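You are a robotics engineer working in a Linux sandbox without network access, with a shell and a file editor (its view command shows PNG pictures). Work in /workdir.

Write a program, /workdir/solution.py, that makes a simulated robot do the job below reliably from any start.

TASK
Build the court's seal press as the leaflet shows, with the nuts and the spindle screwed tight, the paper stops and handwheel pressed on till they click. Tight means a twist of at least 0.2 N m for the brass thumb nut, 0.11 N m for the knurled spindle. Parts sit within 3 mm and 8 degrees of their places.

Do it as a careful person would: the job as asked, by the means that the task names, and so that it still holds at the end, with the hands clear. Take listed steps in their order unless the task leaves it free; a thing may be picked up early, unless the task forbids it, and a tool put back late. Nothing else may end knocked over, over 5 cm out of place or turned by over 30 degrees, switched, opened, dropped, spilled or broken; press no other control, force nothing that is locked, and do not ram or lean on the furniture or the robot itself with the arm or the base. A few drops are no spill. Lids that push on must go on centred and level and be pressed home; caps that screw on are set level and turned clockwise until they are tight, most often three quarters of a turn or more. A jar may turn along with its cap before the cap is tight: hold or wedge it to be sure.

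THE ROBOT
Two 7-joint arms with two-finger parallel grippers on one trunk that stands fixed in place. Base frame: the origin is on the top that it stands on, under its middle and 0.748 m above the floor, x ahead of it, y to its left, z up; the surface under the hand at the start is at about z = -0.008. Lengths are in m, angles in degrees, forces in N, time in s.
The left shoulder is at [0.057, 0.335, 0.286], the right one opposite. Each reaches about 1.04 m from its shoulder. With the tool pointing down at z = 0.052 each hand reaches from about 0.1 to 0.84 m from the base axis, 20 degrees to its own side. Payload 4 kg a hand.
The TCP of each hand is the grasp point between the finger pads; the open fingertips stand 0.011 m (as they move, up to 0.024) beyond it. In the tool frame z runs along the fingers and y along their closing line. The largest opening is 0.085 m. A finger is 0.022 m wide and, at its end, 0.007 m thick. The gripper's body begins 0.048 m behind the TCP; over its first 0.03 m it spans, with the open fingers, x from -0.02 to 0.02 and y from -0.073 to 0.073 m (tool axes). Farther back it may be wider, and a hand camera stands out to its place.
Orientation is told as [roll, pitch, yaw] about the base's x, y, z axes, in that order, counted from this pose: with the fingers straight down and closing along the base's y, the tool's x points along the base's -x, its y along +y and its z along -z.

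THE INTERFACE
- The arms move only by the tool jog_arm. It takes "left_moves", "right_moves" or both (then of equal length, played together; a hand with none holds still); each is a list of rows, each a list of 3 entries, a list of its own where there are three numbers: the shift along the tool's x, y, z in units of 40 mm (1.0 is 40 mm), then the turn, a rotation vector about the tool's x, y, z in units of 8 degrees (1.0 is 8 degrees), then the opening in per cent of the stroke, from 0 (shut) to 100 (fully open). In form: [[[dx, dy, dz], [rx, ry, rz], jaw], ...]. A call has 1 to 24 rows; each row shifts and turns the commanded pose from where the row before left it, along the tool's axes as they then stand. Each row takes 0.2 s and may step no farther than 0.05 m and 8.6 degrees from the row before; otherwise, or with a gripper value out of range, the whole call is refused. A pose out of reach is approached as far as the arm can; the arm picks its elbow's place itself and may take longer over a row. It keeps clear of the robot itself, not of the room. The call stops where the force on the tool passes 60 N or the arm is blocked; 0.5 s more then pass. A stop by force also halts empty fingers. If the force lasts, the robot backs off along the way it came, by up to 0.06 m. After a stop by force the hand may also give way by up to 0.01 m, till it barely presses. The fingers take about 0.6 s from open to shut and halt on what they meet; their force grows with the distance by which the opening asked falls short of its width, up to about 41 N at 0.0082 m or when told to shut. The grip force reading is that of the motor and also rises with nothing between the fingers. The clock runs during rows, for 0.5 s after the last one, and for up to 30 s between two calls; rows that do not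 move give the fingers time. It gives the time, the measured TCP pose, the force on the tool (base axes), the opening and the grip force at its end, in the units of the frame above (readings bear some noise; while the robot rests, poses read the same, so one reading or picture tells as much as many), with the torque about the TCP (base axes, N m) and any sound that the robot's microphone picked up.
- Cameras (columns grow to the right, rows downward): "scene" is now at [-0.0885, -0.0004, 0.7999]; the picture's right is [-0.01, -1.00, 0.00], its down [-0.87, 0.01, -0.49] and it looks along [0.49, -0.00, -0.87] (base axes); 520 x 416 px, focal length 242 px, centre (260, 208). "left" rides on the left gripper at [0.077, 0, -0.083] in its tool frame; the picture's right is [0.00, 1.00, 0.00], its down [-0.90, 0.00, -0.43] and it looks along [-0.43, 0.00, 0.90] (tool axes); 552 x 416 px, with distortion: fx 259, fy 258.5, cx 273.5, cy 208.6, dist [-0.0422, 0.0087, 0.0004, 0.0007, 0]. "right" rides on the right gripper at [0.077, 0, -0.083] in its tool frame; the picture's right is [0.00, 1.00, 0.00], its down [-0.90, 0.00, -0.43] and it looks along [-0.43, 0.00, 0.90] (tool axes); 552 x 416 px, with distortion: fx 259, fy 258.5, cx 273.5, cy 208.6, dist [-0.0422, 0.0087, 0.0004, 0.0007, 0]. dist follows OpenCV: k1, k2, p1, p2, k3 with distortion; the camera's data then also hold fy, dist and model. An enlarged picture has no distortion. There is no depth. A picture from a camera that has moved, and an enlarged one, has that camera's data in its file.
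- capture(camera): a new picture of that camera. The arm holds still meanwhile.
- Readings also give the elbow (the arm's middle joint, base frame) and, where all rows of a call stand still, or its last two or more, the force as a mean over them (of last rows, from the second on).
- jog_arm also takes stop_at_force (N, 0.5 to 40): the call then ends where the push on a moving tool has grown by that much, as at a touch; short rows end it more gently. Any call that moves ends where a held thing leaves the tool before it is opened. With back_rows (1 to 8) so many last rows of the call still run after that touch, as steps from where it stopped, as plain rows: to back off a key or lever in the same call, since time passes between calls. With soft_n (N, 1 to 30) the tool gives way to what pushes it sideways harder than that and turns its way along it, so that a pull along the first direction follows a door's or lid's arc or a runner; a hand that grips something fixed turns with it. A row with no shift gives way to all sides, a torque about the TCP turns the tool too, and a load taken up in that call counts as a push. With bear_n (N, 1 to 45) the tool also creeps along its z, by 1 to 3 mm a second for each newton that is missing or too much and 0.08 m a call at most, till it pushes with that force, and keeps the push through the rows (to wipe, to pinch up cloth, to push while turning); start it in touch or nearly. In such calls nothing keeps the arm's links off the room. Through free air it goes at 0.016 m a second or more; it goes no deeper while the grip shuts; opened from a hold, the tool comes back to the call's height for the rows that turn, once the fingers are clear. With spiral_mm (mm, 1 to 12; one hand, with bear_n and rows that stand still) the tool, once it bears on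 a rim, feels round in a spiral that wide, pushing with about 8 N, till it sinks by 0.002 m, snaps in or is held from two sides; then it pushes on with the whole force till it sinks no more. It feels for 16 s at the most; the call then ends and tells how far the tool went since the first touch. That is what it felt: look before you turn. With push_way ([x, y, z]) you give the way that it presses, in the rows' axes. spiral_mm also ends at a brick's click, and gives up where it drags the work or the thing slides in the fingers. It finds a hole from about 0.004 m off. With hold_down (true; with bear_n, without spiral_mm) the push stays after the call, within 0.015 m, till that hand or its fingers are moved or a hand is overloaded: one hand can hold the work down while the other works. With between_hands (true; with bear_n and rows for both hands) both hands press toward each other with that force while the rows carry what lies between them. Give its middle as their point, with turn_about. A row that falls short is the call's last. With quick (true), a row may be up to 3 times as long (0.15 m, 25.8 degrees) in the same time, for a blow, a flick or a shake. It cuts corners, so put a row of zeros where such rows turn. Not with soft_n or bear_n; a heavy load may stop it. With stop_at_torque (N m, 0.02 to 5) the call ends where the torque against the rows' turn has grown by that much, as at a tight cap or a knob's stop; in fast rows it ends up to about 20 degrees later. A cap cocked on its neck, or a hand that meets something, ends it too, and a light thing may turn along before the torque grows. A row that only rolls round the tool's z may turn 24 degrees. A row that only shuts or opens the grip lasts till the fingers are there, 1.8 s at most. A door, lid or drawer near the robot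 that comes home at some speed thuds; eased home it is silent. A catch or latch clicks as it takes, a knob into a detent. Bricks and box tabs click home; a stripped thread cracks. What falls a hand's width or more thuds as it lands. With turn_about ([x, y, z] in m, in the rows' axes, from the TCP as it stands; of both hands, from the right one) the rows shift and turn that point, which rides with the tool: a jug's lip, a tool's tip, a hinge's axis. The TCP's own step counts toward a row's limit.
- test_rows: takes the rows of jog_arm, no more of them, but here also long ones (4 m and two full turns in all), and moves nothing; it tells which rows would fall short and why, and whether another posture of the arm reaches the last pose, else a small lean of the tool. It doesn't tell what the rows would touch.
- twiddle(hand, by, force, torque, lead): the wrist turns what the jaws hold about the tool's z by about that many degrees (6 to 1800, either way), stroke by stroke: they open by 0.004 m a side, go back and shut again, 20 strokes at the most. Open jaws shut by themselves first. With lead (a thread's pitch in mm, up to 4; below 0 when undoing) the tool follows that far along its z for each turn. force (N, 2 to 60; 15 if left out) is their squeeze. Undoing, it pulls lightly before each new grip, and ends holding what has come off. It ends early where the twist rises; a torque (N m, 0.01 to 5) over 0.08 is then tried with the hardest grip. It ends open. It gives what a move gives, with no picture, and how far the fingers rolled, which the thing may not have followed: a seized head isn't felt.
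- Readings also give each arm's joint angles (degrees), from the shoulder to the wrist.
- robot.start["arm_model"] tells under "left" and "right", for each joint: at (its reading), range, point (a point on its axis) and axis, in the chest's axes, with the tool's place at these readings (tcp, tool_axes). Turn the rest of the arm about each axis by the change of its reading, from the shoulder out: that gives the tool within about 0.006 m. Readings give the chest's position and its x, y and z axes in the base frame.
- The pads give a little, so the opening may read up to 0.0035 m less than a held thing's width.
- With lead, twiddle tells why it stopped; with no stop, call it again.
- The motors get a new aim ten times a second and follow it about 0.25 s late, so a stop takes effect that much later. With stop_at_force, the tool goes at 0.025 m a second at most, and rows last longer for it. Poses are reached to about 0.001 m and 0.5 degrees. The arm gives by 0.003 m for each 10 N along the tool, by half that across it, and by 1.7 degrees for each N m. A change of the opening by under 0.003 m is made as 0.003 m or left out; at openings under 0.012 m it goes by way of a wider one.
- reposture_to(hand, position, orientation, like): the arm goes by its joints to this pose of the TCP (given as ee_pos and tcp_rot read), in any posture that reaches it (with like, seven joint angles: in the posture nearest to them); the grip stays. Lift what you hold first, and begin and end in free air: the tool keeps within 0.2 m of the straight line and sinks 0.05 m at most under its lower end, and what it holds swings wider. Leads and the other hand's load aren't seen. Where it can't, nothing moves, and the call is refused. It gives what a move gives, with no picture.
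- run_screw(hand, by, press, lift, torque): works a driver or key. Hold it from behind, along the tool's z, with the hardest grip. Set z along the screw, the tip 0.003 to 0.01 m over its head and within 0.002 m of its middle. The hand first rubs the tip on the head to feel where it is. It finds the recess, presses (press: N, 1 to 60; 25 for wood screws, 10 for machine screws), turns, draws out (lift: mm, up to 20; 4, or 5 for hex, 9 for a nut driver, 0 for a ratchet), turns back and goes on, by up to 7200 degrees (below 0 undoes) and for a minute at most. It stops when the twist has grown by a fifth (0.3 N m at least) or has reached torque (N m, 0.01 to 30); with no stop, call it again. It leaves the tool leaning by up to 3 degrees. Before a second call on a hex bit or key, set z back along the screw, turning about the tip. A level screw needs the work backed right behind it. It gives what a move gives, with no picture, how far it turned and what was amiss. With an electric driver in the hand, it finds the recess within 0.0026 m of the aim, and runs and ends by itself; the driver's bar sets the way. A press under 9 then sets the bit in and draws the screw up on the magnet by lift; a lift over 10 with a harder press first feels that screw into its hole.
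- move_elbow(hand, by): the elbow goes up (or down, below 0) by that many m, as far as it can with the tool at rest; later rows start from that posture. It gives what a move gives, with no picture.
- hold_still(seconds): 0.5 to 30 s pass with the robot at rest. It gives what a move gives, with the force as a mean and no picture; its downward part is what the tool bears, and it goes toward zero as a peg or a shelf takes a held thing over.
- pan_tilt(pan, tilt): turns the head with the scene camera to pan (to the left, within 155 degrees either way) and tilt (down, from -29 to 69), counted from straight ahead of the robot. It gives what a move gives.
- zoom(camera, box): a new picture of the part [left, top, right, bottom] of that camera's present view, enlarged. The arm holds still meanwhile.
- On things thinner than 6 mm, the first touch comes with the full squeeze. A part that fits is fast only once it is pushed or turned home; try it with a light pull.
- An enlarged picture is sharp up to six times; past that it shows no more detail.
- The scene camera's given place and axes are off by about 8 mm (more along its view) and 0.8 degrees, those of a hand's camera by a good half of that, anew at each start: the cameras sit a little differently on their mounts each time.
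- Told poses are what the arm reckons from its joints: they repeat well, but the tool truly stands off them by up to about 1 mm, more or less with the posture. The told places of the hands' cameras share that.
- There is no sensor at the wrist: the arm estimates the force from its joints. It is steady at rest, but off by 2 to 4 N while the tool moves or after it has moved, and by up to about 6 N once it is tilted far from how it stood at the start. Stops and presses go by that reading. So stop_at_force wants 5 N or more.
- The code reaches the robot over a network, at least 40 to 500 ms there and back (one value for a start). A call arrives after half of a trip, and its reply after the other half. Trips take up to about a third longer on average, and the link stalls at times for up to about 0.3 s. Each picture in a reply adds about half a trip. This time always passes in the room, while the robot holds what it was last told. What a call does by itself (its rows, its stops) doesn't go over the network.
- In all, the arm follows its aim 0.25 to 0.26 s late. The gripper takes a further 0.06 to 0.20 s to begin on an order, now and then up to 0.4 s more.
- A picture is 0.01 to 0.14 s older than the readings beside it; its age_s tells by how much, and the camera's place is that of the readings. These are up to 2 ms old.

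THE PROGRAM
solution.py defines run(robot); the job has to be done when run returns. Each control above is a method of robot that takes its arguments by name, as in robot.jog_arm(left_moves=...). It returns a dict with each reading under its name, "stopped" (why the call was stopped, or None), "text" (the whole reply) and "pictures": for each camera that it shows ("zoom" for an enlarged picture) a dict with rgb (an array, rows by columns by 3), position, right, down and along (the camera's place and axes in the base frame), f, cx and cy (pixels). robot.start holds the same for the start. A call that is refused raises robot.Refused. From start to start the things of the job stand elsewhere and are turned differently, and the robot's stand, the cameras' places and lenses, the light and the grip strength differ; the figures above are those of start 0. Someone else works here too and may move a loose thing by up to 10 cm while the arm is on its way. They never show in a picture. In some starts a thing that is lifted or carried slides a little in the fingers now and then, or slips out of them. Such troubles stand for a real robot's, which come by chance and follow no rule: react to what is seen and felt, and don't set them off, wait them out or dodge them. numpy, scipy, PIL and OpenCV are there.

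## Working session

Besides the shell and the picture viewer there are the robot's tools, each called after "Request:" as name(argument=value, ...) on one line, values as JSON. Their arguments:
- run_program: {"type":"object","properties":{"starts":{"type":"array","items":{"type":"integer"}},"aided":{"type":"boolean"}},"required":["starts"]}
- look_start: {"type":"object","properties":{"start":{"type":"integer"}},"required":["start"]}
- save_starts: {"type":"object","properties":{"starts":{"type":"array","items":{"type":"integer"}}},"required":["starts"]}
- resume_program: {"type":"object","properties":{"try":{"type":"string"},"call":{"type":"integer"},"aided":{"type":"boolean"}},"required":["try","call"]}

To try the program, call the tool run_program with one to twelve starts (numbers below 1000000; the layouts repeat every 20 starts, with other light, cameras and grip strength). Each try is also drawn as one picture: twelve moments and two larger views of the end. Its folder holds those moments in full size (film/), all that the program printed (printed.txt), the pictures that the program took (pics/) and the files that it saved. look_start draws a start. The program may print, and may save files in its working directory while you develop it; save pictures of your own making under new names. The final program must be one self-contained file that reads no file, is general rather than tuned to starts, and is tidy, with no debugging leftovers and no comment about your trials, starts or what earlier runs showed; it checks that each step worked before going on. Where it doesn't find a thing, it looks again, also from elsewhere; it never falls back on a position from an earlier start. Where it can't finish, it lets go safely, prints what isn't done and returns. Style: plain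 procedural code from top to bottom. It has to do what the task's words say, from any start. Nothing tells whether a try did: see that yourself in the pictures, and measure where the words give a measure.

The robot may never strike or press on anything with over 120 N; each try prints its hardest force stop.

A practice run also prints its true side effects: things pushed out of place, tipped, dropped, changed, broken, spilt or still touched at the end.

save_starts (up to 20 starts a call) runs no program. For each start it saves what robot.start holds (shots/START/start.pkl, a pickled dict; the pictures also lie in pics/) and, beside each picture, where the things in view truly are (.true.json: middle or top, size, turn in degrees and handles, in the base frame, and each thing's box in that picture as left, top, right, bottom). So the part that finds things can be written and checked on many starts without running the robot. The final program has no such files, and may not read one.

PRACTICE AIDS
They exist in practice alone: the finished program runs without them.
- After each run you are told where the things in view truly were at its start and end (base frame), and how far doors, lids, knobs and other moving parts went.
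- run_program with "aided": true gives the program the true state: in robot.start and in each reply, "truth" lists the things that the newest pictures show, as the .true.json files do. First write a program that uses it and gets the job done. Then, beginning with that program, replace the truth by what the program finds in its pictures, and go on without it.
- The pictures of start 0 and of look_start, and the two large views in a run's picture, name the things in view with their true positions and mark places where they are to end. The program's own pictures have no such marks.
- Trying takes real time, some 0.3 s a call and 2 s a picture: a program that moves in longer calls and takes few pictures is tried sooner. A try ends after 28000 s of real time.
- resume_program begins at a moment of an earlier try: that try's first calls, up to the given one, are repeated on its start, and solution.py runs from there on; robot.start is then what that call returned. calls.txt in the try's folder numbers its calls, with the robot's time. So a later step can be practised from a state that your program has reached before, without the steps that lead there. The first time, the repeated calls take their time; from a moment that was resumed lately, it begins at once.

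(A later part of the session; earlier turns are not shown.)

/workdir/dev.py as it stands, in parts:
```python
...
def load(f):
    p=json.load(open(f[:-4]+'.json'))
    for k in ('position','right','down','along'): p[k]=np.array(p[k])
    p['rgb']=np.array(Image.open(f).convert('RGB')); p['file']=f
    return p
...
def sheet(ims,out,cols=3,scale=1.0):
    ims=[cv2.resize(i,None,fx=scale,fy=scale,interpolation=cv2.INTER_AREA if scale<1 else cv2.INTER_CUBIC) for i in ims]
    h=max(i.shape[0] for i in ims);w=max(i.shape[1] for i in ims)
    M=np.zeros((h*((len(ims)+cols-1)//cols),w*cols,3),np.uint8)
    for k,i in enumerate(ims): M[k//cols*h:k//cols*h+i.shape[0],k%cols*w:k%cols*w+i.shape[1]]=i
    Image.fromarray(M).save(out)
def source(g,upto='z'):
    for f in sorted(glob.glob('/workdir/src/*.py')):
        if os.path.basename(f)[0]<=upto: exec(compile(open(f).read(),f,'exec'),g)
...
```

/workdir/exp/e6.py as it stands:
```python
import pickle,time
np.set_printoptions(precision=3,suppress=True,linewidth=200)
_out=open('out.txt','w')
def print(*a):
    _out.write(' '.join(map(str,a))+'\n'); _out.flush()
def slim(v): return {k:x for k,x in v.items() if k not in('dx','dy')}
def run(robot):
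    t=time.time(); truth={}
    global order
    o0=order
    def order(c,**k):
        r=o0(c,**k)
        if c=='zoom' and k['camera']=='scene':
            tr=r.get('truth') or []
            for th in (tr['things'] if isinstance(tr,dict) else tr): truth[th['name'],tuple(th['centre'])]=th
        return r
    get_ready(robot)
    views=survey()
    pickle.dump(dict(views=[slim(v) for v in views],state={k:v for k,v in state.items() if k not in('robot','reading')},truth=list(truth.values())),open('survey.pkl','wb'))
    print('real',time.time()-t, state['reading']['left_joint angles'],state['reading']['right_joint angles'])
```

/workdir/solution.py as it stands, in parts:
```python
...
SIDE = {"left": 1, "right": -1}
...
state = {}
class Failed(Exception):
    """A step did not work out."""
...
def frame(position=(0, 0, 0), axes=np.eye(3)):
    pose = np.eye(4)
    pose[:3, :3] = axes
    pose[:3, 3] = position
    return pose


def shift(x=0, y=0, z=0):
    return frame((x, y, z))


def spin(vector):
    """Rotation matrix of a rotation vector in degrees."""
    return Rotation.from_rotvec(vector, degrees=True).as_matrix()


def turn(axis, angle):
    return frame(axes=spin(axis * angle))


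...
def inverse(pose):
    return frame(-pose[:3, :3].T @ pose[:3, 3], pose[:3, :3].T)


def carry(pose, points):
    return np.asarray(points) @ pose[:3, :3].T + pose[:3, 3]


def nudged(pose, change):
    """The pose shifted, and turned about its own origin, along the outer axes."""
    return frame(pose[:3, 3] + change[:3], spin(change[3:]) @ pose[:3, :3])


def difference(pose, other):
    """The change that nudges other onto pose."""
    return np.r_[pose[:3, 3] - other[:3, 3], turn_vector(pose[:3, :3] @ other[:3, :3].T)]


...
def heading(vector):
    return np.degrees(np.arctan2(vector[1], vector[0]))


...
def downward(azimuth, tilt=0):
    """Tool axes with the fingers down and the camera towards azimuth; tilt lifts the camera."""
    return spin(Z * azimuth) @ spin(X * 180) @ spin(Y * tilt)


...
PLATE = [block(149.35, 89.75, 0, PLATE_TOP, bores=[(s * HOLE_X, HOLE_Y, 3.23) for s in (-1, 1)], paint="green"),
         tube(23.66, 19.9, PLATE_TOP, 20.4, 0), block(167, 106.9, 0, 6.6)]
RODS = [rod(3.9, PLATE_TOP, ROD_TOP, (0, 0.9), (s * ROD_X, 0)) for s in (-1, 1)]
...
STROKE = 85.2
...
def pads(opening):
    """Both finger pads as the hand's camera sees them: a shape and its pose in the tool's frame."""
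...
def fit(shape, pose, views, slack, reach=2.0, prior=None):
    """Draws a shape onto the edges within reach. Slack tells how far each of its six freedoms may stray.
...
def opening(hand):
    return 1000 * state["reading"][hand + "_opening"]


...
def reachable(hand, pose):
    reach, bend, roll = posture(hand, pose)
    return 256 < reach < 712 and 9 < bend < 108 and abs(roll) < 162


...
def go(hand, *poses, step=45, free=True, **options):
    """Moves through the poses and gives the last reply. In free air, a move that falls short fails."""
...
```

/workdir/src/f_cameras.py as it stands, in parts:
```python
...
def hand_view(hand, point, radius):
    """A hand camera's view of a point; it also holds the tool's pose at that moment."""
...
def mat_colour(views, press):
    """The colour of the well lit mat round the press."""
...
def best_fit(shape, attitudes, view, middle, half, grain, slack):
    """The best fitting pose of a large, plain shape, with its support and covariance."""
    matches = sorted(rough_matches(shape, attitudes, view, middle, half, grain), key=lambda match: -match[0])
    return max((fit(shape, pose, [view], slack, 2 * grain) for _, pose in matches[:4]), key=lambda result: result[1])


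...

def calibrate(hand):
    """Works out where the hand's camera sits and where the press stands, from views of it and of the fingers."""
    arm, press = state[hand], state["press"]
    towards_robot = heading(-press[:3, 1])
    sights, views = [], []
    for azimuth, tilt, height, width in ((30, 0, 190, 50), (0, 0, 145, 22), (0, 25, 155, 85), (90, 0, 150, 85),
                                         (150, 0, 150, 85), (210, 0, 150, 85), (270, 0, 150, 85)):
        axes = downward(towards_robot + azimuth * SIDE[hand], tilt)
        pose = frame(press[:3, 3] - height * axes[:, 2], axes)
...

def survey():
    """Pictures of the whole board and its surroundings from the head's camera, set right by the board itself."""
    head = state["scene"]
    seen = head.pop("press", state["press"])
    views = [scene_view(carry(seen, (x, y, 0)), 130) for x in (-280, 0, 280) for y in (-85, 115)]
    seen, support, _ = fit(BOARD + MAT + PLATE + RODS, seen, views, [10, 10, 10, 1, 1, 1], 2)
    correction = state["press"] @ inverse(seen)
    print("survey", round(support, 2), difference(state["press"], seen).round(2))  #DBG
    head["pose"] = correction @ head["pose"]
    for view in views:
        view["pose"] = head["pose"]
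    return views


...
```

```bash
cd /workdir && cat > /tmp/t.py <<'E'
from dev import *
source(globals())
d=pickle.load(open('runs/009_start6/survey.pkl','rb'))
print(len(d['truth']))
for t in d['truth'][:30]: print(t)
V=d['views']
sheet([V[i]['rgb'] for i in (1,3,5,0,2,4)],'v/s6.png',3)
E
python /tmp/t.py 2>&1 | cut -c1-260 || true; PYTHONPATH=. python /tmp/t.py | cut -c1-260; cat runs/009_start6/out.txt
```

```text
14
{'name': 'red counter die', 'centre': [0.408, 0.117, 0.009], 'size': [0.038, 0.038, 0.012], 'yaw': 162.0, 'tilt': 0, 'foot_top_z': [0.003, 0.015]}
{'name': 'brass seal die', 'centre': [0.235, -0.161, 0.025], 'size': [0.038, 0.038, 0.045], 'yaw': -75.0, 'tilt': 0, 'foot_top_z': [0.003, 0.048]}
{'name': 'steel guide bar', 'centre': [0.404, 0.219, 0.015], 'size': [0.132, 0.024, 0.008], 'yaw': -92.0, 'tilt': 0, 'foot_top_z': [0.011, 0.019]}
{'name': 'green bridge', 'centre': [0.401, -0.162, 0.018], 'size': [0.136, 0.03, 0.015], 'yaw': -92.0, 'tilt': 0, 'foot_top_z': [0.011, 0.026]}
{'name': 'long black pillar', 'centre': [0.333, 0.27, 0.021], 'size': [0.019, 0.019, 0.036], 'yaw': 6.0, 'tilt': 0, 'foot_top_z': [0.003, 0.039]}
{'name': 'short brass pillar', 'centre': [0.278, 0.15, 0.015], 'size': [0.019, 0.019, 0.024], 'yaw': -107.0, 'tilt': 0, 'foot_top_z': [0.003, 0.027]}
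{'name': 'long black pillar', 'centre': [0.195, -0.282, 0.021], 'size': [0.019, 0.019, 0.036], 'yaw': 29.0, 'tilt': 0, 'foot_top_z': [0.003, 0.039]}
{'name': 'short brass pillar', 'centre': [0.219, -0.245, 0.015], 'size': [0.019, 0.019, 0.024], 'yaw': -92.0, 'tilt': 0, 'foot_top_z': [0.003, 0.027]}
{'name': 'brass thumb nut', 'centre': [0.283, 0.302, 0.01], 'size': [0.026, 0.026, 0.014], 'yaw': -137.0, 'tilt': 0, 'foot_top_z': [0.003, 0.017]}
{'name': 'white paper stop', 'centre': [0.424, 0.321, 0.009], 'size': [0.013, 0.013, 0.028], 'yaw': -123.0, 'tilt': 90, 'foot_top_z': [0.001, 0.016]}
{'name': 'brass thumb nut', 'centre': [0.341, -0.287, 0.01], 'size': [0.026, 0.026, 0.014], 'yaw': 69.0, 'tilt': 0, 'foot_top_z': [0.003, 0.017]}
{'name': 'white paper stop', 'centre': [0.228, -0.323, -0.001], 'size': [0.013, 0.013, 0.028], 'yaw': 92.0, 'tilt': 90, 'foot_top_z': [-0.01, 0.008]}
{'name': 'knurled spindle', 'centre': [0.233, 0.214, 0.016], 'size': [0.026, 0.026, 0.048], 'yaw': 123.0, 'tilt': 90, 'foot_top_z': [-0.002, 0.033]}
{'name': 'black handwheel', 'centre': [0.307, -0.157, 0.01], 'size': [0.054, 0.054, 0.016], 'yaw': -101.0, 'tilt': 0, 'foot_top_z': [0.003, 0.018]}
left pads 0.58 [-2.34 -4.12 -1.5   0.21 -0.12  0.43]
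left press 0.81 [ 2.42  2.71  0.25 -0.22  0.06 -0.15]
left pads 0.6 [-0.03 -0.   -0.09  0.19 -0.11  0.42]
left press 0.78 [ 0.27  0.24 -0.17 -0.15  0.04  0.01]
left press 0.85 [ 0.08  0.09  0.11 -0.29  0.07  0.02]
left press 0.8 [-0.03 -0.23 -0.13 -0.16 -0.1  -0.03]
left press 0.84 [ 0.02 -0.17 -0.02 -0.1  -0.14  0.03]
left press 0.85 [ 0.12  0.2   0.01 -0.02 -0.07 -0.05]
left press 0.82 [-0.03 -0.26 -0.08 -0.11  0.05  0.02]
left mount [ 2.51  3.42  1.57 -0.02 -0.05 -0.43] press [293.49  31.81   2.52] -91.85 worst 4.1 [157. 158. 129.]
right pads 0.57 [-1.   -4.76  4.15  0.06 -0.47 -0.05]
right press 0.78 [ 0.7  -0.12 -0.54 -0.17 -0.15 -0.08]
right pads 0.5 [1.17 0.08 2.79 0.   0.17 0.  ]
right press 0.78 [ 1.25  0.37  2.68 -0.06 -0.23  0.05]
right press 0.84 [ 0.81  0.04 -1.37 -0.08 -0.21  0.  ]
right press 0.81 [-2.74 -2.01  1.34 -0.31 -0.03 -0.01]
right press 0.85 [-1.8   1.07 -0.07 -0.19  0.16  0.02]
right press 0.84 [-0.18  2.14  0.1   0.    0.16  0.  ]
right press 0.8 [ 1.8   0.43 -0.34  0.14 -0.02  0.01]
right mount [ 0.44  4.71 -4.82  0.02  0.3  -0.02] press [293.4   32.08   2.03] -91.85 worst 24.0 [160. 162. 134.]
survey 0.67 [ 3.98  3.04 -2.28  0.26 -0.66  0.29]
real 55.302353382110596 [67.2, -31.9, 76.0, 106.6, 31.1, 82.9, 47.2] [70.7, -36.3, 74.1, 106.5, 34.7, 86.0, 41.9]Traceback (most recent call last):
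  File "/tmp/t.py", line 1, in <module>
    from dev import *
  File "/workdir/dev.py", line 1, in <module>
    import json,glob,numpy as np,cv2,pickle,os
ModuleNotFoundError: No module named 'cv2'
```

View /workdir/v/s6.png

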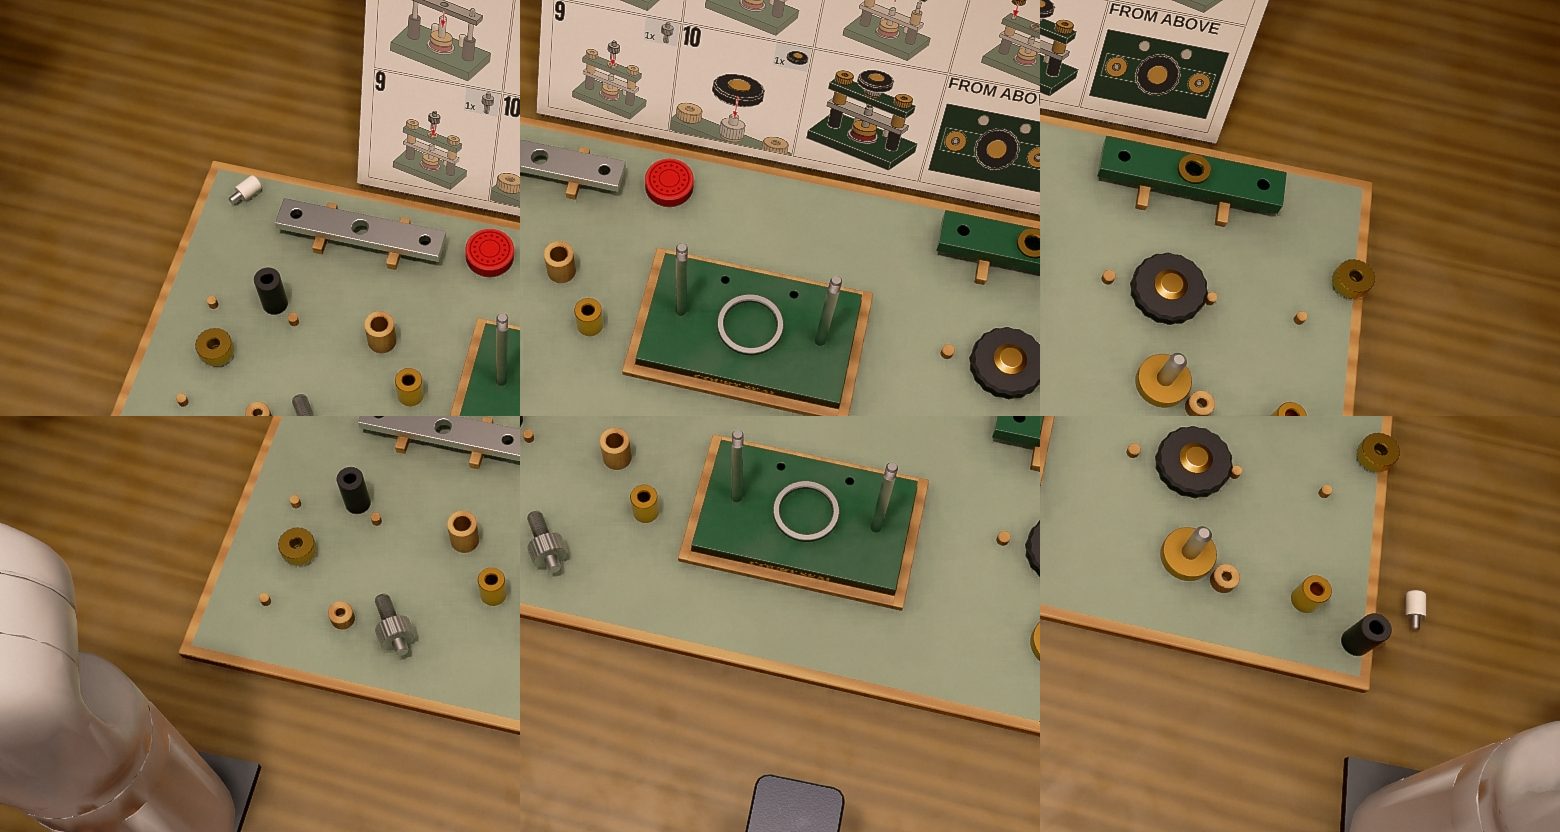

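```bash
cd /workdir && python - <<'E'
s=open('src/f_cameras.py').read()
a=s.index('def calibrate(hand):'); b=s.index('def survey():')
new='''def solve_mount(hand, press_views, finger_views):
    """Sets the camera's mount and the press so that all views agree."""
    arm, press, sights = state[hand], state["press"], []
    for view in press_views:
        view["pose"] = view["tool"] @ arm["mount"]
        seen, _, spread = fit(PLATE + RODS, view["pose"] @ view["press"], [view], [5] * 3 + [2] * 3, 1)
        sights.append((view, seen, spread + np.diag([0.25] * 3 + [0.06] * 3) ** 2, None))
    for view in finger_views:
        view["pose"] = view["tool"] @ arm["mount"]
        shape, place = pads(view["opening"])
        seen, _, spread = max((fit(shape, view["tool"] @ shift(z=z) @ place, [view], [1] * 3 + [0.2] * 3, 0.7)
                               for z in np.arange(-3, 4)), key=lambda result: result[1])
        sights.append((view, seen, spread + np.diag([0.15] * 3 + [0.3] * 3) ** 2, place))

    def misfits(change):
        mount, errors = nudged(arm["mount"], change[:6]), [change[9:11] / 0.05, change[:3] / 10]
        for view, seen, spread, place in sights:
            expected = nudged(press, change[6:]) if place is None else view["tool"] @ place
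            error = difference(view["tool"] @ mount @ inverse(view["pose"]) @ seen, expected)
            errors.append(np.linalg.solve(np.linalg.cholesky(spread), error))
        return np.concatenate(errors)

    change = least_squares(misfits, np.zeros(12), loss="soft_l1").x
    arm["mount"], state["press"] = nudged(arm["mount"], change[:6]), nudged(press, change[6:] * (1, 1, 1, 0, 0, 1))
    print(hand, "mount", difference(arm["mount"], arm["told mount"]).round(2), "press", state["press"][:3, 3].round(2), round(heading(state["press"][:3, 0]), 2), "worst", np.abs(misfits(change)).max().round(1))  #DBG


def calibrate(hand):
    """Works out where the hand's camera sits and where the press stands, from views of it and of the fingers."""
    arm, press = state[hand], state["press"]
    towards_robot = heading(-press[:3, 1])
    views, finger_views = [], []
    for azimuth, tilt, height, width in ((30, 0, 190, 50), (0, 0, 145, 22), (0, 25, 155, 85), (90, 0, 150, 85),
                                         (150, 0, 150, 85), (210, 0, 150, 85), (270, 0, 150, 85)):
        axes = downward(towards_robot + azimuth * SIDE[hand], tilt)
        pose = frame(press[:3, 3] - height * axes[:, 2], axes)
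        if not reachable(hand, pose):
            continue
        arm["jaw"] = 100 * width / STROKE
        go(hand, pose)
        if width < 85:
            finger_views.append(hand_view(hand, carry(pose, Z * 8), 34) | {"blockers": [], "opening": opening(hand)})
        view = hand_view(hand, carry(press, Z * 35), 85 if views else 120)
        attitudes = [shift(z=press[2, 3] + rise) @ turn(Z, heading(press[:3, 0]) + yaw)
                     for rise in ((0,) if views else (-24, -12, 0, 12, 24)) for yaw in (-2, 0, 2)]
        seen, support, _ = best_fit(PLATE, attitudes, view, press[:3, 3], 25 if views else 60, 1.2, [20] * 3 + [1, 1, 3])
        print(hand, "press", round(support, 2), difference(seen, press).round(2))  #DBG
        if support > 0.4:
            views.append(view | {"press": inverse(view["pose"]) @ seen})
            press = frame(seen[:3, 3], spin(Z * heading(seen[:3, 0])))
    if len(views) < 3:
        raise Failed(f"the {hand} camera does not make out the press")
    state["press"] = press
    solve_mount(hand, views, [])
    solve_mount(hand, views, finger_views)
    arm["level"], arm["mat"] = state["press"][2, 3], mat_colour(views, state["press"])


'''
open('src/f_cameras.py','w').write(s[:a]+new+s[b:])
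E
python -V; cat src/*.py exp/e6.py > solution.py
```

```text
Python 3.13.15
```

Request:
run_program(starts=[0,1,2,3,4,5,6,7,9,10], aided=true)

```text
start 0: the program ran to its end; ended at 80 s after 48 calls; force stops 0; side effects: none; picture: runs/010_start0/film.png
truly, at the start (base frame, m): red counter die middle [0.275, 0.122, 0.008], turned 74.0 degrees; brass seal die middle [0.287, -0.15, 0.024], turned -83.0 degrees; steel guide bar middle [0.413, 0.218, 0.014], turned -83.0 degrees; green bridge middle [0.466, -0.147, 0.017], turned 101.0 degrees; long black pillar middle [0.238, 0.329, 0.02], turned 89.0 degrees; short brass pillar middle [0.413, 0.045, 0.014], turned -18.0 degrees; long black pillar middle [0.446, -0.279, 0.02], turned 117.0 degrees; short brass pillar middle [0.395, -0.206, 0.014], turned 174.0 degrees; brass thumb nut middle [0.387, 0.367, 0.002], turned 112.0 degrees; white paper stop middle [0.437, 0.296, 0.008], turned -84.0 degrees; brass thumb nut middle [0.351, -0.223, 0.009], turned 174.0 degrees; white paper stop middle [0.344, -0.345, -0.002], turned 77.0 degrees; knurled spindle middle [0.371, 0.174, 0.015], turned 32.0 degrees; black handwheel middle [0.369, -0.125, 0.01], turned -83.0 degrees; seal press leaflet middle [0.585, 0.047, 0.125], turned -83.0 degrees; seal press base middle [0.332, 0.017, 0.055], turned -83.0 degrees
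truly, at the end (base frame, m): red counter die middle [0.275, 0.122, 0.008], turned 74.0 degrees; brass seal die middle [0.287, -0.15, 0.024], turned -83.0 degrees; steel guide bar middle [0.413, 0.218, 0.014], turned -83.0 degrees; green bridge middle [0.466, -0.147, 0.017], turned 101.0 degrees; long black pillar middle [0.238, 0.329, 0.02], turned 89.0 degrees; short brass pillar middle [0.413, 0.045, 0.014], turned -18.0 degrees; long black pillar middle [0.446, -0.279, 0.02], turned 117.0 degrees; short brass pillar middle [0.395, -0.206, 0.014], turned 174.0 degrees; brass thumb nut middle [0.387, 0.367, 0.002], turned 112.0 degrees; white paper stop middle [0.437, 0.296, 0.008], turned -84.0 degrees; brass thumb nut middle [0.351, -0.223, 0.009], turned 174.0 degrees; white paper stop middle [0.344, -0.345, -0.002], turned 77.0 degrees; knurled spindle middle [0.371, 0.174, 0.015], turned 32.0 degrees; black handwheel middle [0.369, -0.125, 0.01], turned -83.0 degrees

start 1: the program ran to its end; ended at 78 s after 48 calls; force stops 0; side effects: none; picture: runs/010_start1/film.png
truly, at the start (base frame, m): red counter die middle [0.252, 0.169, 0.015], turned -96.0 degrees; brass seal die middle [0.38, -0.064, 0.032], turned 100.0 degrees; steel guide bar middle [0.425, 0.18, 0.021], turned -96.0 degrees; green bridge middle [0.383, -0.197, 0.025], turned -96.0 degrees; long black pillar middle [0.36, 0.231, 0.027], turned 11.0 degrees; short brass pillar middle [0.353, 0.095, 0.021], turned -5.0 degrees; long black pillar middle [0.376, -0.294, 0.027], turned 34.0 degrees; short brass pillar middle [0.221, -0.312, 0.021], turned -153.0 degrees; brass thumb nut middle [0.34, 0.329, 0.016], turned 96.0 degrees; white paper stop middle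 [0.258, 0.298, 0.015], turned 9.0 degrees; brass thumb nut middle [0.432, -0.263, 0.009], turned 129.0 degrees; knurled spindle middle [0.316, 0.222, 0.022], turned 96.0 degrees; black handwheel middle [0.303, -0.143, 0.017], turned -96.0 degrees; seal press leaflet middle [0.552, -0.025, 0.132], turned -96.0 degrees; seal press base middle [0.299, 0.003, 0.062], turned -96.0 degrees; seal press board middle [0.314, 0.002, 0.017], turned -96.0 degrees
truly, at the end (base frame, m): red counter die middle [0.252, 0.169, 0.015], turned -96.0 degrees; brass seal die middle [0.38, -0.064, 0.032], turned 100.0 degrees; steel guide bar middle [0.425, 0.18, 0.021], turned -96.0 degrees; green bridge middle [0.383, -0.197, 0.025], turned -96.0 degrees; long black pillar middle [0.36, 0.231, 0.027], turned 11.0 degrees; short brass pillar middle [0.353, 0.095, 0.021], turned -5.0 degrees; long black pillar middle [0.376, -0.294, 0.027], turned 34.0 degrees; short brass pillar middle [0.221, -0.312, 0.021], turned -153.0 degrees; brass thumb nut middle [0.34, 0.329, 0.016], turned 96.0 degrees; white paper stop middle [0.258, 0.298, 0.015], turned 9.0 degrees; brass thumb nut middle [0.432, -0.263, 0.009], turned 129.0 degrees; white paper stop middle [0.25, -0.257, 0.015], turned -148.0 degrees; knurled spindle middle [0.316, 0.222, 0.022], turned 96.0 degrees; black handwheel middle [0.303, -0.143, 0.017], turned -96.0 degrees

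start 2: the program ran to its end; ended at 67 s after 48 calls; force stops 0; side effects: none; picture: runs/010_start2/film.png
truly, at the start (base frame, m): red counter die middle [0.351, 0.148, 0.008], turned -33.0 degrees; brass seal die middle [0.422, -0.114, 0.025], turned -155.0 degrees; steel guide bar middle [0.462, 0.109, 0.014], turned -97.0 degrees; green bridge middle [0.418, -0.268, 0.018], turned -97.0 degrees; long black pillar middle [0.328, 0.219, 0.02], turned 32.0 degrees; short brass pillar middle [0.387, 0.094, 0.014], turned 84.0 degrees; long black pillar middle [0.4, -0.397, 0.02], turned -176.0 degrees; short brass pillar middle [0.474, -0.343, 0.002], turned -96.0 degrees; brass thumb nut middle [0.371, 0.259, 0.009], turned -68.0 degrees; white paper stop middle [0.363, 0.214, 0.009], turned -150.0 degrees; brass thumb nut middle [0.345, -0.363, 0.009], turned 53.0 degrees; white paper stop middle [0.364, -0.458, -0.001], turned -100.0 degrees; knurled spindle middle [0.38, 0.044, 0.015], turned 159.0 degrees; black handwheel middle [0.277, -0.209, 0.01], turned -119.0 degrees; seal press leaflet middle [0.589, -0.097, 0.125], turned -97.0 degrees; seal press base middle [0.336, -0.068, 0.056], turned -97.0 degrees
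truly, at the end (base frame, m): red counter die middle [0.351, 0.148, 0.008], turned -33.0 degrees; brass seal die middle [0.422, -0.114, 0.025], turned -155.0 degrees; steel guide bar middle [0.462, 0.109, 0.014], turned -97.0 degrees; green bridge middle [0.418, -0.268, 0.018], turned -97.0 degrees; long black pillar middle [0.328, 0.219, 0.02], turned 32.0 degrees; short brass pillar middle [0.387, 0.094, 0.014], turned 84.0 degrees; long black pillar middle [0.4, -0.397, 0.02], turned -176.0 degrees; short brass pillar middle [0.474, -0.343, 0.002], turned -96.0 degrees; brass thumb nut middle [0.371, 0.259, 0.009], turned -68.0 degrees; white paper stop middle [0.363, 0.214, 0.009], turned -150.0 degrees; brass thumb nut middle [0.345, -0.363, 0.009], turned 53.0 degrees; white paper stop middle [0.364, -0.458, -0.001], turned -100.0 degrees; knurled spindle middle [0.38, 0.044, 0.015], turned 159.0 degrees; black handwheel middle [0.277, -0.209, 0.01], turned -119.0 degrees

start 3: the program ran to its end; ended at 86 s after 48 calls; force stops 0; side effects: none; picture: runs/010_start3/film.png
truly, at the start (base frame, m): red counter die middle [0.381, 0.006, 0.007], turned 15.0 degrees; brass seal die middle [0.215, -0.136, 0.024], turned -89.0 degrees; steel guide bar middle [0.377, 0.218, 0.013], turned -89.0 degrees; green bridge middle [0.386, -0.162, 0.017], turned -89.0 degrees; long black pillar middle [0.328, 0.288, 0.019], turned 75.0 degrees; short brass pillar middle [0.27, 0.189, 0.013], turned 89.0 degrees; long black pillar middle [0.391, -0.286, 0.019], turned 140.0 degrees; short brass pillar middle [0.185, -0.293, 0.013], turned -34.0 degrees; brass thumb nut middle [0.25, 0.345, 0.008], turned -177.0 degrees; white paper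 stop middle [0.268, 0.308, 0.008], turned -71.0 degrees; brass thumb nut middle [0.275, -0.294, 0.008], turned 40.0 degrees; white paper stop middle [0.338, -0.205, 0.008], turned 56.0 degrees; knurled spindle middle [0.326, 0.135, 0.014], turned -64.0 degrees; black handwheel middle [0.3, -0.119, 0.009], turned -89.0 degrees; seal press leaflet middle [0.531, 0.032, 0.124], turned -89.0 degrees; seal press base middle [0.276, 0.026, 0.055], turned -89.0 degrees
truly, at the end (base frame, m): red counter die middle [0.381, 0.006, 0.007], turned 15.0 degrees; brass seal die middle [0.215, -0.136, 0.024], turned -89.0 degrees; steel guide bar middle [0.377, 0.218, 0.013], turned -89.0 degrees; green bridge middle [0.386, -0.162, 0.017], turned -89.0 degrees; long black pillar middle [0.328, 0.288, 0.019], turned 75.0 degrees; short brass pillar middle [0.27, 0.189, 0.013], turned 89.0 degrees; long black pillar middle [0.391, -0.286, 0.019], turned 140.0 degrees; short brass pillar middle [0.185, -0.293, 0.013], turned -34.0 degrees; brass thumb nut middle [0.25, 0.345, 0.008], turned -177.0 degrees; white paper stop middle [0.268, 0.308, 0.008], turned -71.0 degrees; brass thumb nut middle [0.275, -0.294, 0.008], turned 40.0 degrees; white paper stop middle [0.338, -0.205, 0.008], turned 56.0 degrees; knurled spindle middle [0.326, 0.135, 0.014], turned -64.0 degrees; black handwheel middle [0.3, -0.119, 0.009], turned -89.0 degrees

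start 4: the program crashed; ended at 59 s after 26 calls; force stops 0; side effects: none; picture: runs/010_start4/film.png
truly, at the start (base frame, m): red counter die middle [0.216, 0.213, 0.015], turned 160.0 degrees; brass seal die middle [0.177, -0.092, 0.031], turned -91.0 degrees; steel guide bar middle [0.355, 0.254, 0.021], turned -91.0 degrees; green bridge middle [0.333, -0.004, 0.016], turned -94.0 degrees; long black pillar middle [0.317, 0.31, 0.027], turned -42.0 degrees; short brass pillar middle [0.27, 0.165, 0.021], turned 91.0 degrees; long black pillar middle [0.311, -0.211, 0.027], turned 26.0 degrees; short brass pillar middle [0.349, -0.248, 0.021], turned 132.0 degrees; brass thumb nut middle [0.399, 0.306, 0.016], turned -15.0 degrees; white paper stop middle [0.236, 0.381, 0.015], turned 10.0 degrees; brass thumb nut middle [0.238, -0.188, 0.016], turned 86.0 degrees; white paper stop middle [0.218, -0.247, 0.015], turned -159.0 degrees; knurled spindle middle [0.273, 0.237, 0.022], turned -39.0 degrees; black handwheel middle [0.262, -0.079, 0.016], turned -91.0 degrees; seal press leaflet middle [0.5, 0.06, 0.131], turned -91.0 degrees; seal press base middle [0.246, 0.066, 0.062], turned -91.0 degrees
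truly, at the end (base frame, m): red counter die middle [0.216, 0.213, 0.015], turned 160.0 degrees; brass seal die middle [0.177, -0.092, 0.031], turned -91.0 degrees; steel guide bar middle [0.355, 0.254, 0.021], turned -91.0 degrees; green bridge middle [0.333, -0.004, 0.016], turned -94.0 degrees; long black pillar middle [0.317, 0.31, 0.027], turned -42.0 degrees; short brass pillar middle [0.27, 0.165, 0.021], turned 91.0 degrees; long black pillar middle [0.311, -0.211, 0.027], turned 26.0 degrees; short brass pillar middle [0.349, -0.248, 0.021], turned 132.0 degrees; brass thumb nut middle [0.399, 0.306, 0.016], turned -15.0 degrees; brass thumb nut middle [0.238, -0.188, 0.016], turned 86.0 degrees; white paper stop middle [0.218, -0.247, 0.015], turned -159.0 degrees; knurled spindle middle [0.273, 0.237, 0.022], turned -39.0 degrees; black handwheel middle [0.262, -0.079, 0.016], turned -91.0 degrees; seal press base middle [0.246, 0.066, 0.062], turned -91.0 degrees; seal press board middle [0.261, 0.066, 0.017], turned -91.0 degrees; seal press leaflet middle [0.5, 0.06, 0.131], turned -91.0 degrees
Traceback (most recent call last):
  File "solution.py", line 732, in run
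    get_ready(robot)
    ~~~~~~~~~^^^^^^^
  File "solution.py", line 712, in get_ready
    calibrate(hand)
    ~~~~~~~~~^^^^^^
  File "solution.py", line 666, in calibrate
    go(hand, pose)
    ~~^^^^^^^^^^^^
  File "solution.py", line 533, in go
    raise Failed(f"the {hand} hand fell short: {reply['stopped'] or 'out of reach'}")
<run_path>.Failed: the right hand fell short: out of reach

start 5: the program ran to its end; ended at 89 s after 48 calls; force stops 0; side effects: none; picture: runs/010_start5/film.png
truly, at the start (base frame, m): red counter die middle [0.226, 0.059, 0.013], turned -68.0 degrees; brass seal die middle [0.423, -0.076, 0.029], turned 179.0 degrees; steel guide bar middle [0.424, 0.185, 0.019], turned -94.0 degrees; green bridge middle [0.398, -0.194, 0.022], turned -94.0 degrees; long black pillar middle [0.247, 0.296, 0.025], turned -74.0 degrees; short brass pillar middle [0.324, 0.171, 0.019], turned 82.0 degrees; long black pillar middle [0.348, -0.318, 0.025], turned 131.0 degrees; short brass pillar middle [0.46, -0.281, 0.006], turned 84.0 degrees; brass thumb nut middle [0.309, 0.306, 0.014], turned -17.0 degrees; white paper stop middle [0.353, 0.269, 0.013], turned 26.0 degrees; brass thumb nut middle [0.271, -0.319, 0.014], turned 158.0 degrees; white paper stop middle [0.337, -0.273, 0.013], turned 122.0 degrees; knurled spindle middle [0.226, -0.058, 0.02], turned -2.0 degrees; black handwheel middle [0.256, -0.164, 0.014], turned 52.0 degrees; seal press leaflet middle [0.56, -0.014, 0.129], turned -94.0 degrees; seal press base middle [0.306, 0.003, 0.06], turned -94.0 degrees
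truly, at the end (base frame, m): red counter die middle [0.226, 0.059, 0.013], turned -68.0 degrees; brass seal die middle [0.423, -0.076, 0.029], turned 179.0 degrees; steel guide bar middle [0.424, 0.185, 0.019], turned -94.0 degrees; green bridge middle [0.398, -0.194, 0.022], turned -94.0 degrees; long black pillar middle [0.247, 0.296, 0.025], turned -74.0 degrees; short brass pillar middle [0.324, 0.171, 0.019], turned 82.0 degrees; long black pillar middle [0.348, -0.318, 0.025], turned 131.0 degrees; short brass pillar middle [0.46, -0.281, 0.006], turned 84.0 degrees; brass thumb nut middle [0.309, 0.306, 0.014], turned -17.0 degrees; white paper stop middle [0.353, 0.269, 0.013], turned 26.0 degrees; brass thumb nut middle [0.271, -0.319, 0.014], turned 158.0 degrees; white paper stop middle [0.337, -0.273, 0.013], turned 122.0 degrees; knurled spindle middle [0.226, -0.058, 0.02], turned -2.0 degrees; black handwheel middle [0.256, -0.164, 0.014], turned 52.0 degrees

start 6: the program ran to its end; ended at 74 s after 48 calls; force stops 0; side effects: none; picture: runs/010_start6/film.png
truly, at the start (base frame, m): red counter die middle [0.408, 0.117, 0.009], turned 162.0 degrees; brass seal die middle [0.235, -0.161, 0.025], turned -75.0 degrees; steel guide bar middle [0.404, 0.219, 0.015], turned -92.0 degrees; green bridge middle [0.401, -0.162, 0.018], turned -92.0 degrees; long black pillar middle [0.333, 0.27, 0.021], turned 6.0 degrees; short brass pillar middle [0.278, 0.15, 0.015], turned -107.0 degrees; long black pillar middle [0.195, -0.282, 0.021], turned 29.0 degrees; short brass pillar middle [0.219, -0.245, 0.015], turned -92.0 degrees; brass thumb nut middle [0.283, 0.302, 0.01], turned -137.0 degrees; white paper stop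 middle [0.424, 0.321, 0.009], turned -123.0 degrees; brass thumb nut middle [0.341, -0.287, 0.01], turned 69.0 degrees; knurled spindle middle [0.233, 0.214, 0.016], turned 123.0 degrees; black handwheel middle [0.307, -0.157, 0.01], turned -101.0 degrees; seal press leaflet middle [0.548, 0.024, 0.125], turned -92.0 degrees; seal press base middle [0.293, 0.032, 0.056], turned -92.0 degrees; seal press board middle [0.308, 0.032, 0.011], turned -92.0 degrees
truly, at the end (base frame, m): red counter die middle [0.408, 0.117, 0.009], turned 162.0 degrees; brass seal die middle [0.235, -0.161, 0.025], turned -75.0 degrees; steel guide bar middle [0.404, 0.219, 0.015], turned -92.0 degrees; green bridge middle [0.401, -0.162, 0.018], turned -92.0 degrees; long black pillar middle [0.333, 0.27, 0.021], turned 6.0 degrees; short brass pillar middle [0.278, 0.15, 0.015], turned -107.0 degrees; long black pillar middle [0.195, -0.282, 0.021], turned 29.0 degrees; short brass pillar middle [0.219, -0.245, 0.015], turned -92.0 degrees; brass thumb nut middle [0.283, 0.302, 0.01], turned -137.0 degrees; white paper stop middle [0.424, 0.321, 0.009], turned -123.0 degrees; brass thumb nut middle [0.341, -0.287, 0.01], turned 69.0 degrees; white paper stop middle [0.228, -0.323, -0.001], turned 92.0 degrees; knurled spindle middle [0.233, 0.214, 0.016], turned 123.0 degrees; black handwheel middle [0.307, -0.157, 0.01], turned -101.0 degrees

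start 7: the program ran to its end; ended at 66 s after 48 calls; force stops 0; side effects: none; picture: runs/010_start7/film.png
truly, at the start (base frame, m): red counter die middle [0.462, 0.06, 0.011], turned 87.0 degrees; brass seal die middle [0.455, -0.041, 0.027], turned -157.0 degrees; steel guide bar middle [0.427, 0.212, 0.017], turned -84.0 degrees; green bridge middle [0.466, -0.166, 0.02], turned -84.0 degrees; long black pillar middle [0.361, 0.252, 0.023], turned -52.0 degrees; short brass pillar middle [0.416, 0.047, 0.017], turned 86.0 degrees; long black pillar middle [0.355, -0.344, 0.004], turned -2.0 degrees; short brass pillar middle [0.451, -0.269, 0.017], turned -164.0 degrees; brass thumb nut middle [0.414, 0.307, 0.012], turned -62.0 degrees; white paper stop middle [0.363, 0.289, 0.011], turned 57.0 degrees; brass thumb nut middle [0.35, -0.271, 0.012], turned 42.0 degrees; white paper stop middle [0.43, -0.26, 0.011], turned -159.0 degrees; knurled spindle middle [0.405, -0.138, 0.018], turned -132.0 degrees; black handwheel middle [0.298, -0.123, 0.012], turned 167.0 degrees; seal press leaflet middle [0.596, 0.038, 0.127], turned -84.0 degrees; seal press base middle [0.342, 0.012, 0.058], turned -84.0 degrees
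truly, at the end (base frame, m): red counter die middle [0.462, 0.06, 0.011], turned 87.0 degrees; brass seal die middle [0.455, -0.041, 0.027], turned -157.0 degrees; steel guide bar middle [0.427, 0.212, 0.017], turned -84.0 degrees; green bridge middle [0.466, -0.166, 0.02], turned -84.0 degrees; long black pillar middle [0.361, 0.252, 0.023], turned -52.0 degrees; short brass pillar middle [0.416, 0.047, 0.017], turned 86.0 degrees; long black pillar middle [0.355, -0.344, 0.004], turned -2.0 degrees; short brass pillar middle [0.451, -0.269, 0.017], turned -164.0 degrees; brass thumb nut middle [0.414, 0.307, 0.012], turned -62.0 degrees; white paper stop middle [0.363, 0.289, 0.011], turned 57.0 degrees; brass thumb nut middle [0.35, -0.271, 0.012], turned 42.0 degrees; white paper stop middle [0.43, -0.26, 0.011], turned -159.0 degrees; knurled spindle middle [0.405, -0.138, 0.018], turned -132.0 degrees; black handwheel middle [0.298, -0.123, 0.012], turned 167.0 degrees

start 9: the program ran to its end; ended at 67 s after 48 calls; force stops 0; side effects: none; picture: runs/010_start9/film.png
truly, at the start (base frame, m): red counter die middle [0.369, 0.158, 0.009], turned 36.0 degrees; brass seal die middle [0.29, -0.25, 0.025], turned 75.0 degrees; steel guide bar middle [0.448, 0.151, 0.015], turned -92.0 degrees; green bridge middle [0.398, -0.16, 0.01], turned -1.0 degrees; long black pillar middle [0.246, 0.292, 0.021], turned -40.0 degrees; short brass pillar middle [0.257, 0.004, 0.015], turned 159.0 degrees; long black pillar middle [0.223, -0.302, 0.021], turned -162.0 degrees; short brass pillar middle [0.387, -0.258, 0.015], turned -30.0 degrees; brass thumb nut middle [0.485, 0.268, 0.01], turned 154.0 degrees; white paper stop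 middle [0.309, 0.314, -0.001], turned 71.0 degrees; brass thumb nut middle [0.44, -0.365, 0.01], turned -46.0 degrees; white paper stop middle [0.242, -0.398, -0.001], turned -58.0 degrees; knurled spindle middle [0.398, 0.09, 0.016], turned 151.0 degrees; black handwheel middle [0.452, 0.022, 0.01], turned -89.0 degrees; seal press leaflet middle [0.589, -0.045, 0.125], turned -92.0 degrees; seal press base middle [0.335, -0.034, 0.056], turned -92.0 degrees
truly, at the end (base frame, m): red counter die middle [0.369, 0.158, 0.009], turned 36.0 degrees; brass seal die middle [0.29, -0.25, 0.025], turned 75.0 degrees; steel guide bar middle [0.448, 0.151, 0.015], turned -92.0 degrees; green bridge middle [0.398, -0.16, 0.01], turned -1.0 degrees; long black pillar middle [0.246, 0.292, 0.021], turned -40.0 degrees; short brass pillar middle [0.257, 0.004, 0.015], turned 159.0 degrees; long black pillar middle [0.223, -0.302, 0.021], turned -162.0 degrees; short brass pillar middle [0.387, -0.258, 0.015], turned -30.0 degrees; brass thumb nut middle [0.485, 0.268, 0.01], turned 154.0 degrees; white paper stop middle [0.309, 0.314, -0.001], turned 71.0 degrees; brass thumb nut middle [0.44, -0.365, 0.01], turned -46.0 degrees; white paper stop middle [0.242, -0.398, -0.001], turned -58.0 degrees; knurled spindle middle [0.398, 0.09, 0.016], turned 151.0 degrees; black handwheel middle [0.452, 0.022, 0.01], turned -89.0 degrees

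start 10: the program ran to its end; ended at 79 s after 48 calls; force stops 0; side effects: none; picture: runs/010_start10/film.png
truly, at the start (base frame, m): red counter die middle [0.393, -0.154, 0.011], turned -116.0 degrees; brass seal die middle [0.255, -0.226, 0.028], turned 2.0 degrees; steel guide bar middle [0.442, 0.08, 0.017], turned -97.0 degrees; green bridge middle [0.397, -0.297, 0.021], turned -97.0 degrees; long black pillar middle [0.428, 0.193, 0.023], turned -101.0 degrees; short brass pillar middle [0.257, 0.027, 0.017], turned 128.0 degrees; long black pillar middle [0.21, -0.413, 0.023], turned 99.0 degrees; short brass pillar middle [0.374, -0.462, 0.004], turned -5.0 degrees; brass thumb nut middle [0.505, 0.148, 0.007], turned -50.0 degrees; brass thumb nut middle [0.295, -0.423, 0.012], turned -146.0 degrees; white paper stop middle [0.415, -0.391, 0.012], turned 120.0 degrees; knurled spindle middle [0.386, 0.077, 0.018], turned 175.0 degrees; black handwheel middle [0.318, -0.242, 0.013], turned -97.0 degrees; seal press leaflet middle [0.568, -0.126, 0.128], turned -97.0 degrees; seal press base middle [0.315, -0.096, 0.058], turned -97.0 degrees; seal press board middle [0.33, -0.097, 0.013], turned -97.0 degrees
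truly, at the end (base frame, m): red counter die middle [0.393, -0.154, 0.011], turned -116.0 degrees; brass seal die middle [0.255, -0.226, 0.028], turned 2.0 degrees; steel guide bar middle [0.442, 0.08, 0.017], turned -97.0 degrees; green bridge middle [0.397, -0.297, 0.021], turned -97.0 degrees; long black pillar middle [0.428, 0.193, 0.023], turned -101.0 degrees; short brass pillar middle [0.257, 0.027, 0.017], turned 128.0 degrees; long black pillar middle [0.21, -0.413, 0.023], turned 99.0 degrees; short brass pillar middle [0.374, -0.462, 0.004], turned -5.0 degrees; brass thumb nut middle [0.505, 0.148, 0.007], turned -50.0 degrees; brass thumb nut middle [0.295, -0.423, 0.012], turned -146.0 degrees; white paper stop middle [0.415, -0.391, 0.012], turned 120.0 degrees; knurled spindle middle [0.386, 0.077, 0.018], turned 175.0 degrees; black handwheel middle [0.318, -0.242, 0.013], turned -97.0 degrees
```

```bash
cd /workdir && grep -H "mount\|survey" runs/010_*/out.txt | cut -c10-; cat runs/010_start4/out.txt; cut -c1-250 runs/010_start4/calls.txt | tail -28
```

```text
start0/out.txt:left mount [ 4.93 -4.68  2.11  0.24 -0.5  -0.02] press [331.96  16.53   1.93] -83.22 worst 22.9
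start0/out.txt:left mount [ 4.75 -4.71  2.16  0.24 -0.47 -0.06] press [331.96  16.54   1.84] -83.17 worst 1.3
start0/out.txt:right mount [-2.17  3.89  7.84  0.4   0.04  0.08] press [331.44  15.78   0.44] -83.17 worst 20.6
start0/out.txt:right mount [-2.37  4.02  7.94  0.43  0.08  0.03] press [331.44  15.78   0.29] -83.12 worst 2.7
start0/out.txt:survey 0.66 [-3.62 -5.26 10.19 -0.62 -0.4   0.01]
start1/out.txt:left mount [ 3.05 -5.76  3.93  0.43 -0.18 -0.05] press [299.64   3.48   8.74] -96.23 worst 29.2
start1/out.txt:left mount [ 2.66 -5.68  3.91  0.44 -0.1  -0.06] press [299.65   3.49   8.66] -96.22 worst 1.7
start1/out.txt:right mount [ 7.76 -2.17 -3.57  0.46 -0.01  0.07] press [300.01   3.08   8.67] -96.36 worst 30.9
start1/out.txt:right mount [ 7.92 -2.22 -3.64  0.44 -0.04  0.09] press [300.01   3.07   8.78] -96.38 worst 1.4
start1/out.txt:survey 0.64 [-7.41 14.39  2.78  0.7  -0.29 -0.1 ]
start10/out.txt:left mount [ 2.99  1.69 -1.85 -0.14  0.22  0.15] press [315.48 -95.46   5.14] -96.87 worst 15.8
start10/out.txt:left mount [ 2.93  1.69 -1.72 -0.14  0.23  0.16] press [315.47 -95.46   5.  ] -96.87 worst 0.9
start10/out.txt:right mount [-4.11 -2.43 -4.14  0.03  0.14 -0.04] press [314.7  -95.54   5.08] -96.83 worst 16.9
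start10/out.txt:right mount [-4.2  -2.19 -4.28  0.07  0.16 -0.05] press [314.71 -95.54   5.19] -96.82 worst 1.2
start10/out.txt:survey 0.68 [-18.33   4.15  -6.52  -0.14   0.15   0.44]
start2/out.txt:left mount [ 5.66  3.33 -1.47  0.29 -0.28  0.01] press [335.72 -67.44   2.21] -96.57 worst 17.7
start2/out.txt:left mount [ 5.58  3.27 -1.28  0.28 -0.27 -0.  ] press [335.7  -67.44   2.02] -96.56 worst 1.4
start2/out.txt:right mount [ 1.27  0.66  5.39 -0.13 -0.3  -0.15] press [335.57 -67.7    2.2 ] -96.59 worst 14.9
start2/out.txt:right mount [ 1.42  0.61  4.95 -0.15 -0.32 -0.12] press [335.6  -67.7    2.65] -96.62 worst 1.8
start2/out.txt:survey 0.63 [ -3.37   3.66 -21.52  -0.2    0.14   1.01]
start3/out.txt:left mount [ 0.89  2.65 -4.89 -0.48  0.07  0.24] press [276.37  25.71   1.24] -88.46 worst 16.2
start3/out.txt:left mount [ 0.77  2.76 -4.73 -0.46  0.09  0.24] press [276.36  25.72   1.06] -88.45 worst 1.1
start3/out.txt:right mount [ 3.84 -0.26 -5.12 -0.34 -0.48  0.36] press [275.52  25.99   0.76] -88.58 worst 14.8
start3/out.txt:right mount [ 3.38 -0.07 -5.32 -0.3  -0.39  0.34] press [275.54  26.     0.82] -88.55 worst 3.6
start3/out.txt:survey 0.61 [10.23 -9.82  3.62 -0.2  -1.1  -0.24]
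start4/out.txt:left mount [9.01 2.06 1.91 0.37 0.53 0.43] press [245.61  66.45   8.16] -91.46 worst 42.1
start4/out.txt:left mount [8.94 2.08 2.2  0.39 0.54 0.39] press [245.6   66.46   7.86] -91.42 worst 1.7
start5/out.txt:left mount [ 1.77 -1.46 -2.3   0.25  0.12  0.43] press [306.08   2.62   5.89] -93.87 worst 13.9
start5/out.txt:left mount [ 1.55 -1.3  -2.72  0.28  0.17  0.4 ] press [306.11   2.63   6.23] -93.83 worst 2.0
start5/out.txt:right mount [-5.86 -2.08  7.83  0.   -0.47  0.33] press [305.58   2.39   6.04] -93.81 worst 29.2
start5/out.txt:right mount [-5.75 -2.13  7.58 -0.01 -0.48  0.37] press [305.59   2.38   6.3 ] -93.86 worst 1.3
start5/out.txt:survey 0.66 [ 5.82  4.46 -7.49  0.33 -0.55  0.11]
start6/out.txt:left mount [ 2.5   2.99  2.29 -0.06 -0.07 -0.59] press [293.37  31.61   1.82] -91.71 worst 17.1
start6/out.txt:left mount [ 2.46  3.2   1.64 -0.04 -0.05 -0.57] press [293.41  31.6    2.43] -91.73 worst 2.5
start6/out.txt:right mount [ 0.97  4.43 -4.58  0.01  0.2  -0.14] press [293.36  32.1    2.06] -91.73 worst 18.1
start6/out.txt:right mount [ 0.67  4.56 -4.42  0.03  0.26 -0.14] press [293.35  32.1    1.83] -91.73 worst 2.2
start6/out.txt:survey 0.67 [ 3.94  3.05 -2.5   0.26 -0.66  0.41]
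start7/out.txt:left mount [ 2.21 -6.37  1.06 -0.03  0.49 -0.23] press [341.03  11.55   3.44] -84.06 worst 27.7
start7/out.txt:left mount [ 2.09 -6.27  0.43 -0.02  0.52 -0.2 ] press [341.06  11.55   4.01] -84.1 worst 2.9
start7/out.txt:right mount [ 2.52  3.45 -5.04 -0.21  0.2   0.15] press [341.79  11.75   4.02] -84.0 worst 19.0
start7/out.txt:right mount [ 2.09  3.32 -5.4  -0.25  0.29  0.18] press [341.81  11.74   4.24] -84.04 worst 1.9
start7/out.txt:survey 0.66 [-3.43 -4.86 -5.83 -0.47 -0.33  0.41]
start9/out.txt:left mount [-4.28 -1.27  5.13  0.26  0.45  0.24] press [334.72 -33.88   1.92] -92.51 worst 15.9
start9/out.txt:left mount [-4.41 -1.36  4.65  0.24  0.48  0.23] press [334.75 -33.89   2.33] -92.5 worst 2.4
start9/out.txt:right mount [-0.55 -0.3  -0.71 -0.2  -0.2   0.17] press [333.35 -33.9    0.67] -92.62 worst 6.4
start9/out.txt:right mount [-1.05 -0.4  -0.97 -0.2  -0.1   0.1 ] press [333.37 -33.91   0.79] -92.55 worst 4.9
start9/out.txt:survey 0.67 [-10.43  -2.77  21.16  -0.13  -0.48  -0.29]
left press 0.81 [ 6.47  1.02 -0.19  0.28 -0.09  0.51]
left press 0.75 [ 1.12 -6.22 -0.17  0.33 -0.38  0.03]
left press 0.8 [ 0.2   0.19 -4.94  0.48 -0.31 -0.23]
left press 0.78 [-10.92  11.33   5.21   0.46   0.37   0.21]
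left press 0.78 [-9.83 -5.28 -0.14 -0.01  0.73 -0.  ]
left press 0.79 [ -0.16 -11.29   0.13  -0.46   0.24   0.01]
left press 0.8 [ 9.36 -5.64 -0.29 -0.47 -0.13 -0.03]
left mount [9.01 2.06 1.91 0.37 0.53 0.43] press [245.61  66.45   8.16] -91.46 worst 42.1
left mount [8.94 2.08 2.2  0.39 0.54 0.39] press [245.6   66.46   7.86] -91.42 worst 1.7
1 1.0 s jog_arm
2 14.4 s reposture_to
3 15.3 s jog_arm
4 16.3 s jog_arm
5 21.0 s reposture_to
6 21.9 s jog_arm
7 22.1 s capture
8 22.5 s zoom
9 27.2 s jog_arm
10 27.5 s zoom
11 28.0 s zoom
12 30.3 s jog_arm
13 30.6 s zoom
14 31.1 s zoom
15 33.2 s jog_arm
16 33.4 s zoom
17 37.3 s jog_arm
18 37.5 s zoom
19 40.6 s jog_arm
20 40.9 s zoom
21 44.0 s jog_arm
22 44.2 s zoom
23 47.4 s jog_arm
24 47.6 s zoom
25 54.7 s jog_arm
26 58.7 s jog_arm
```

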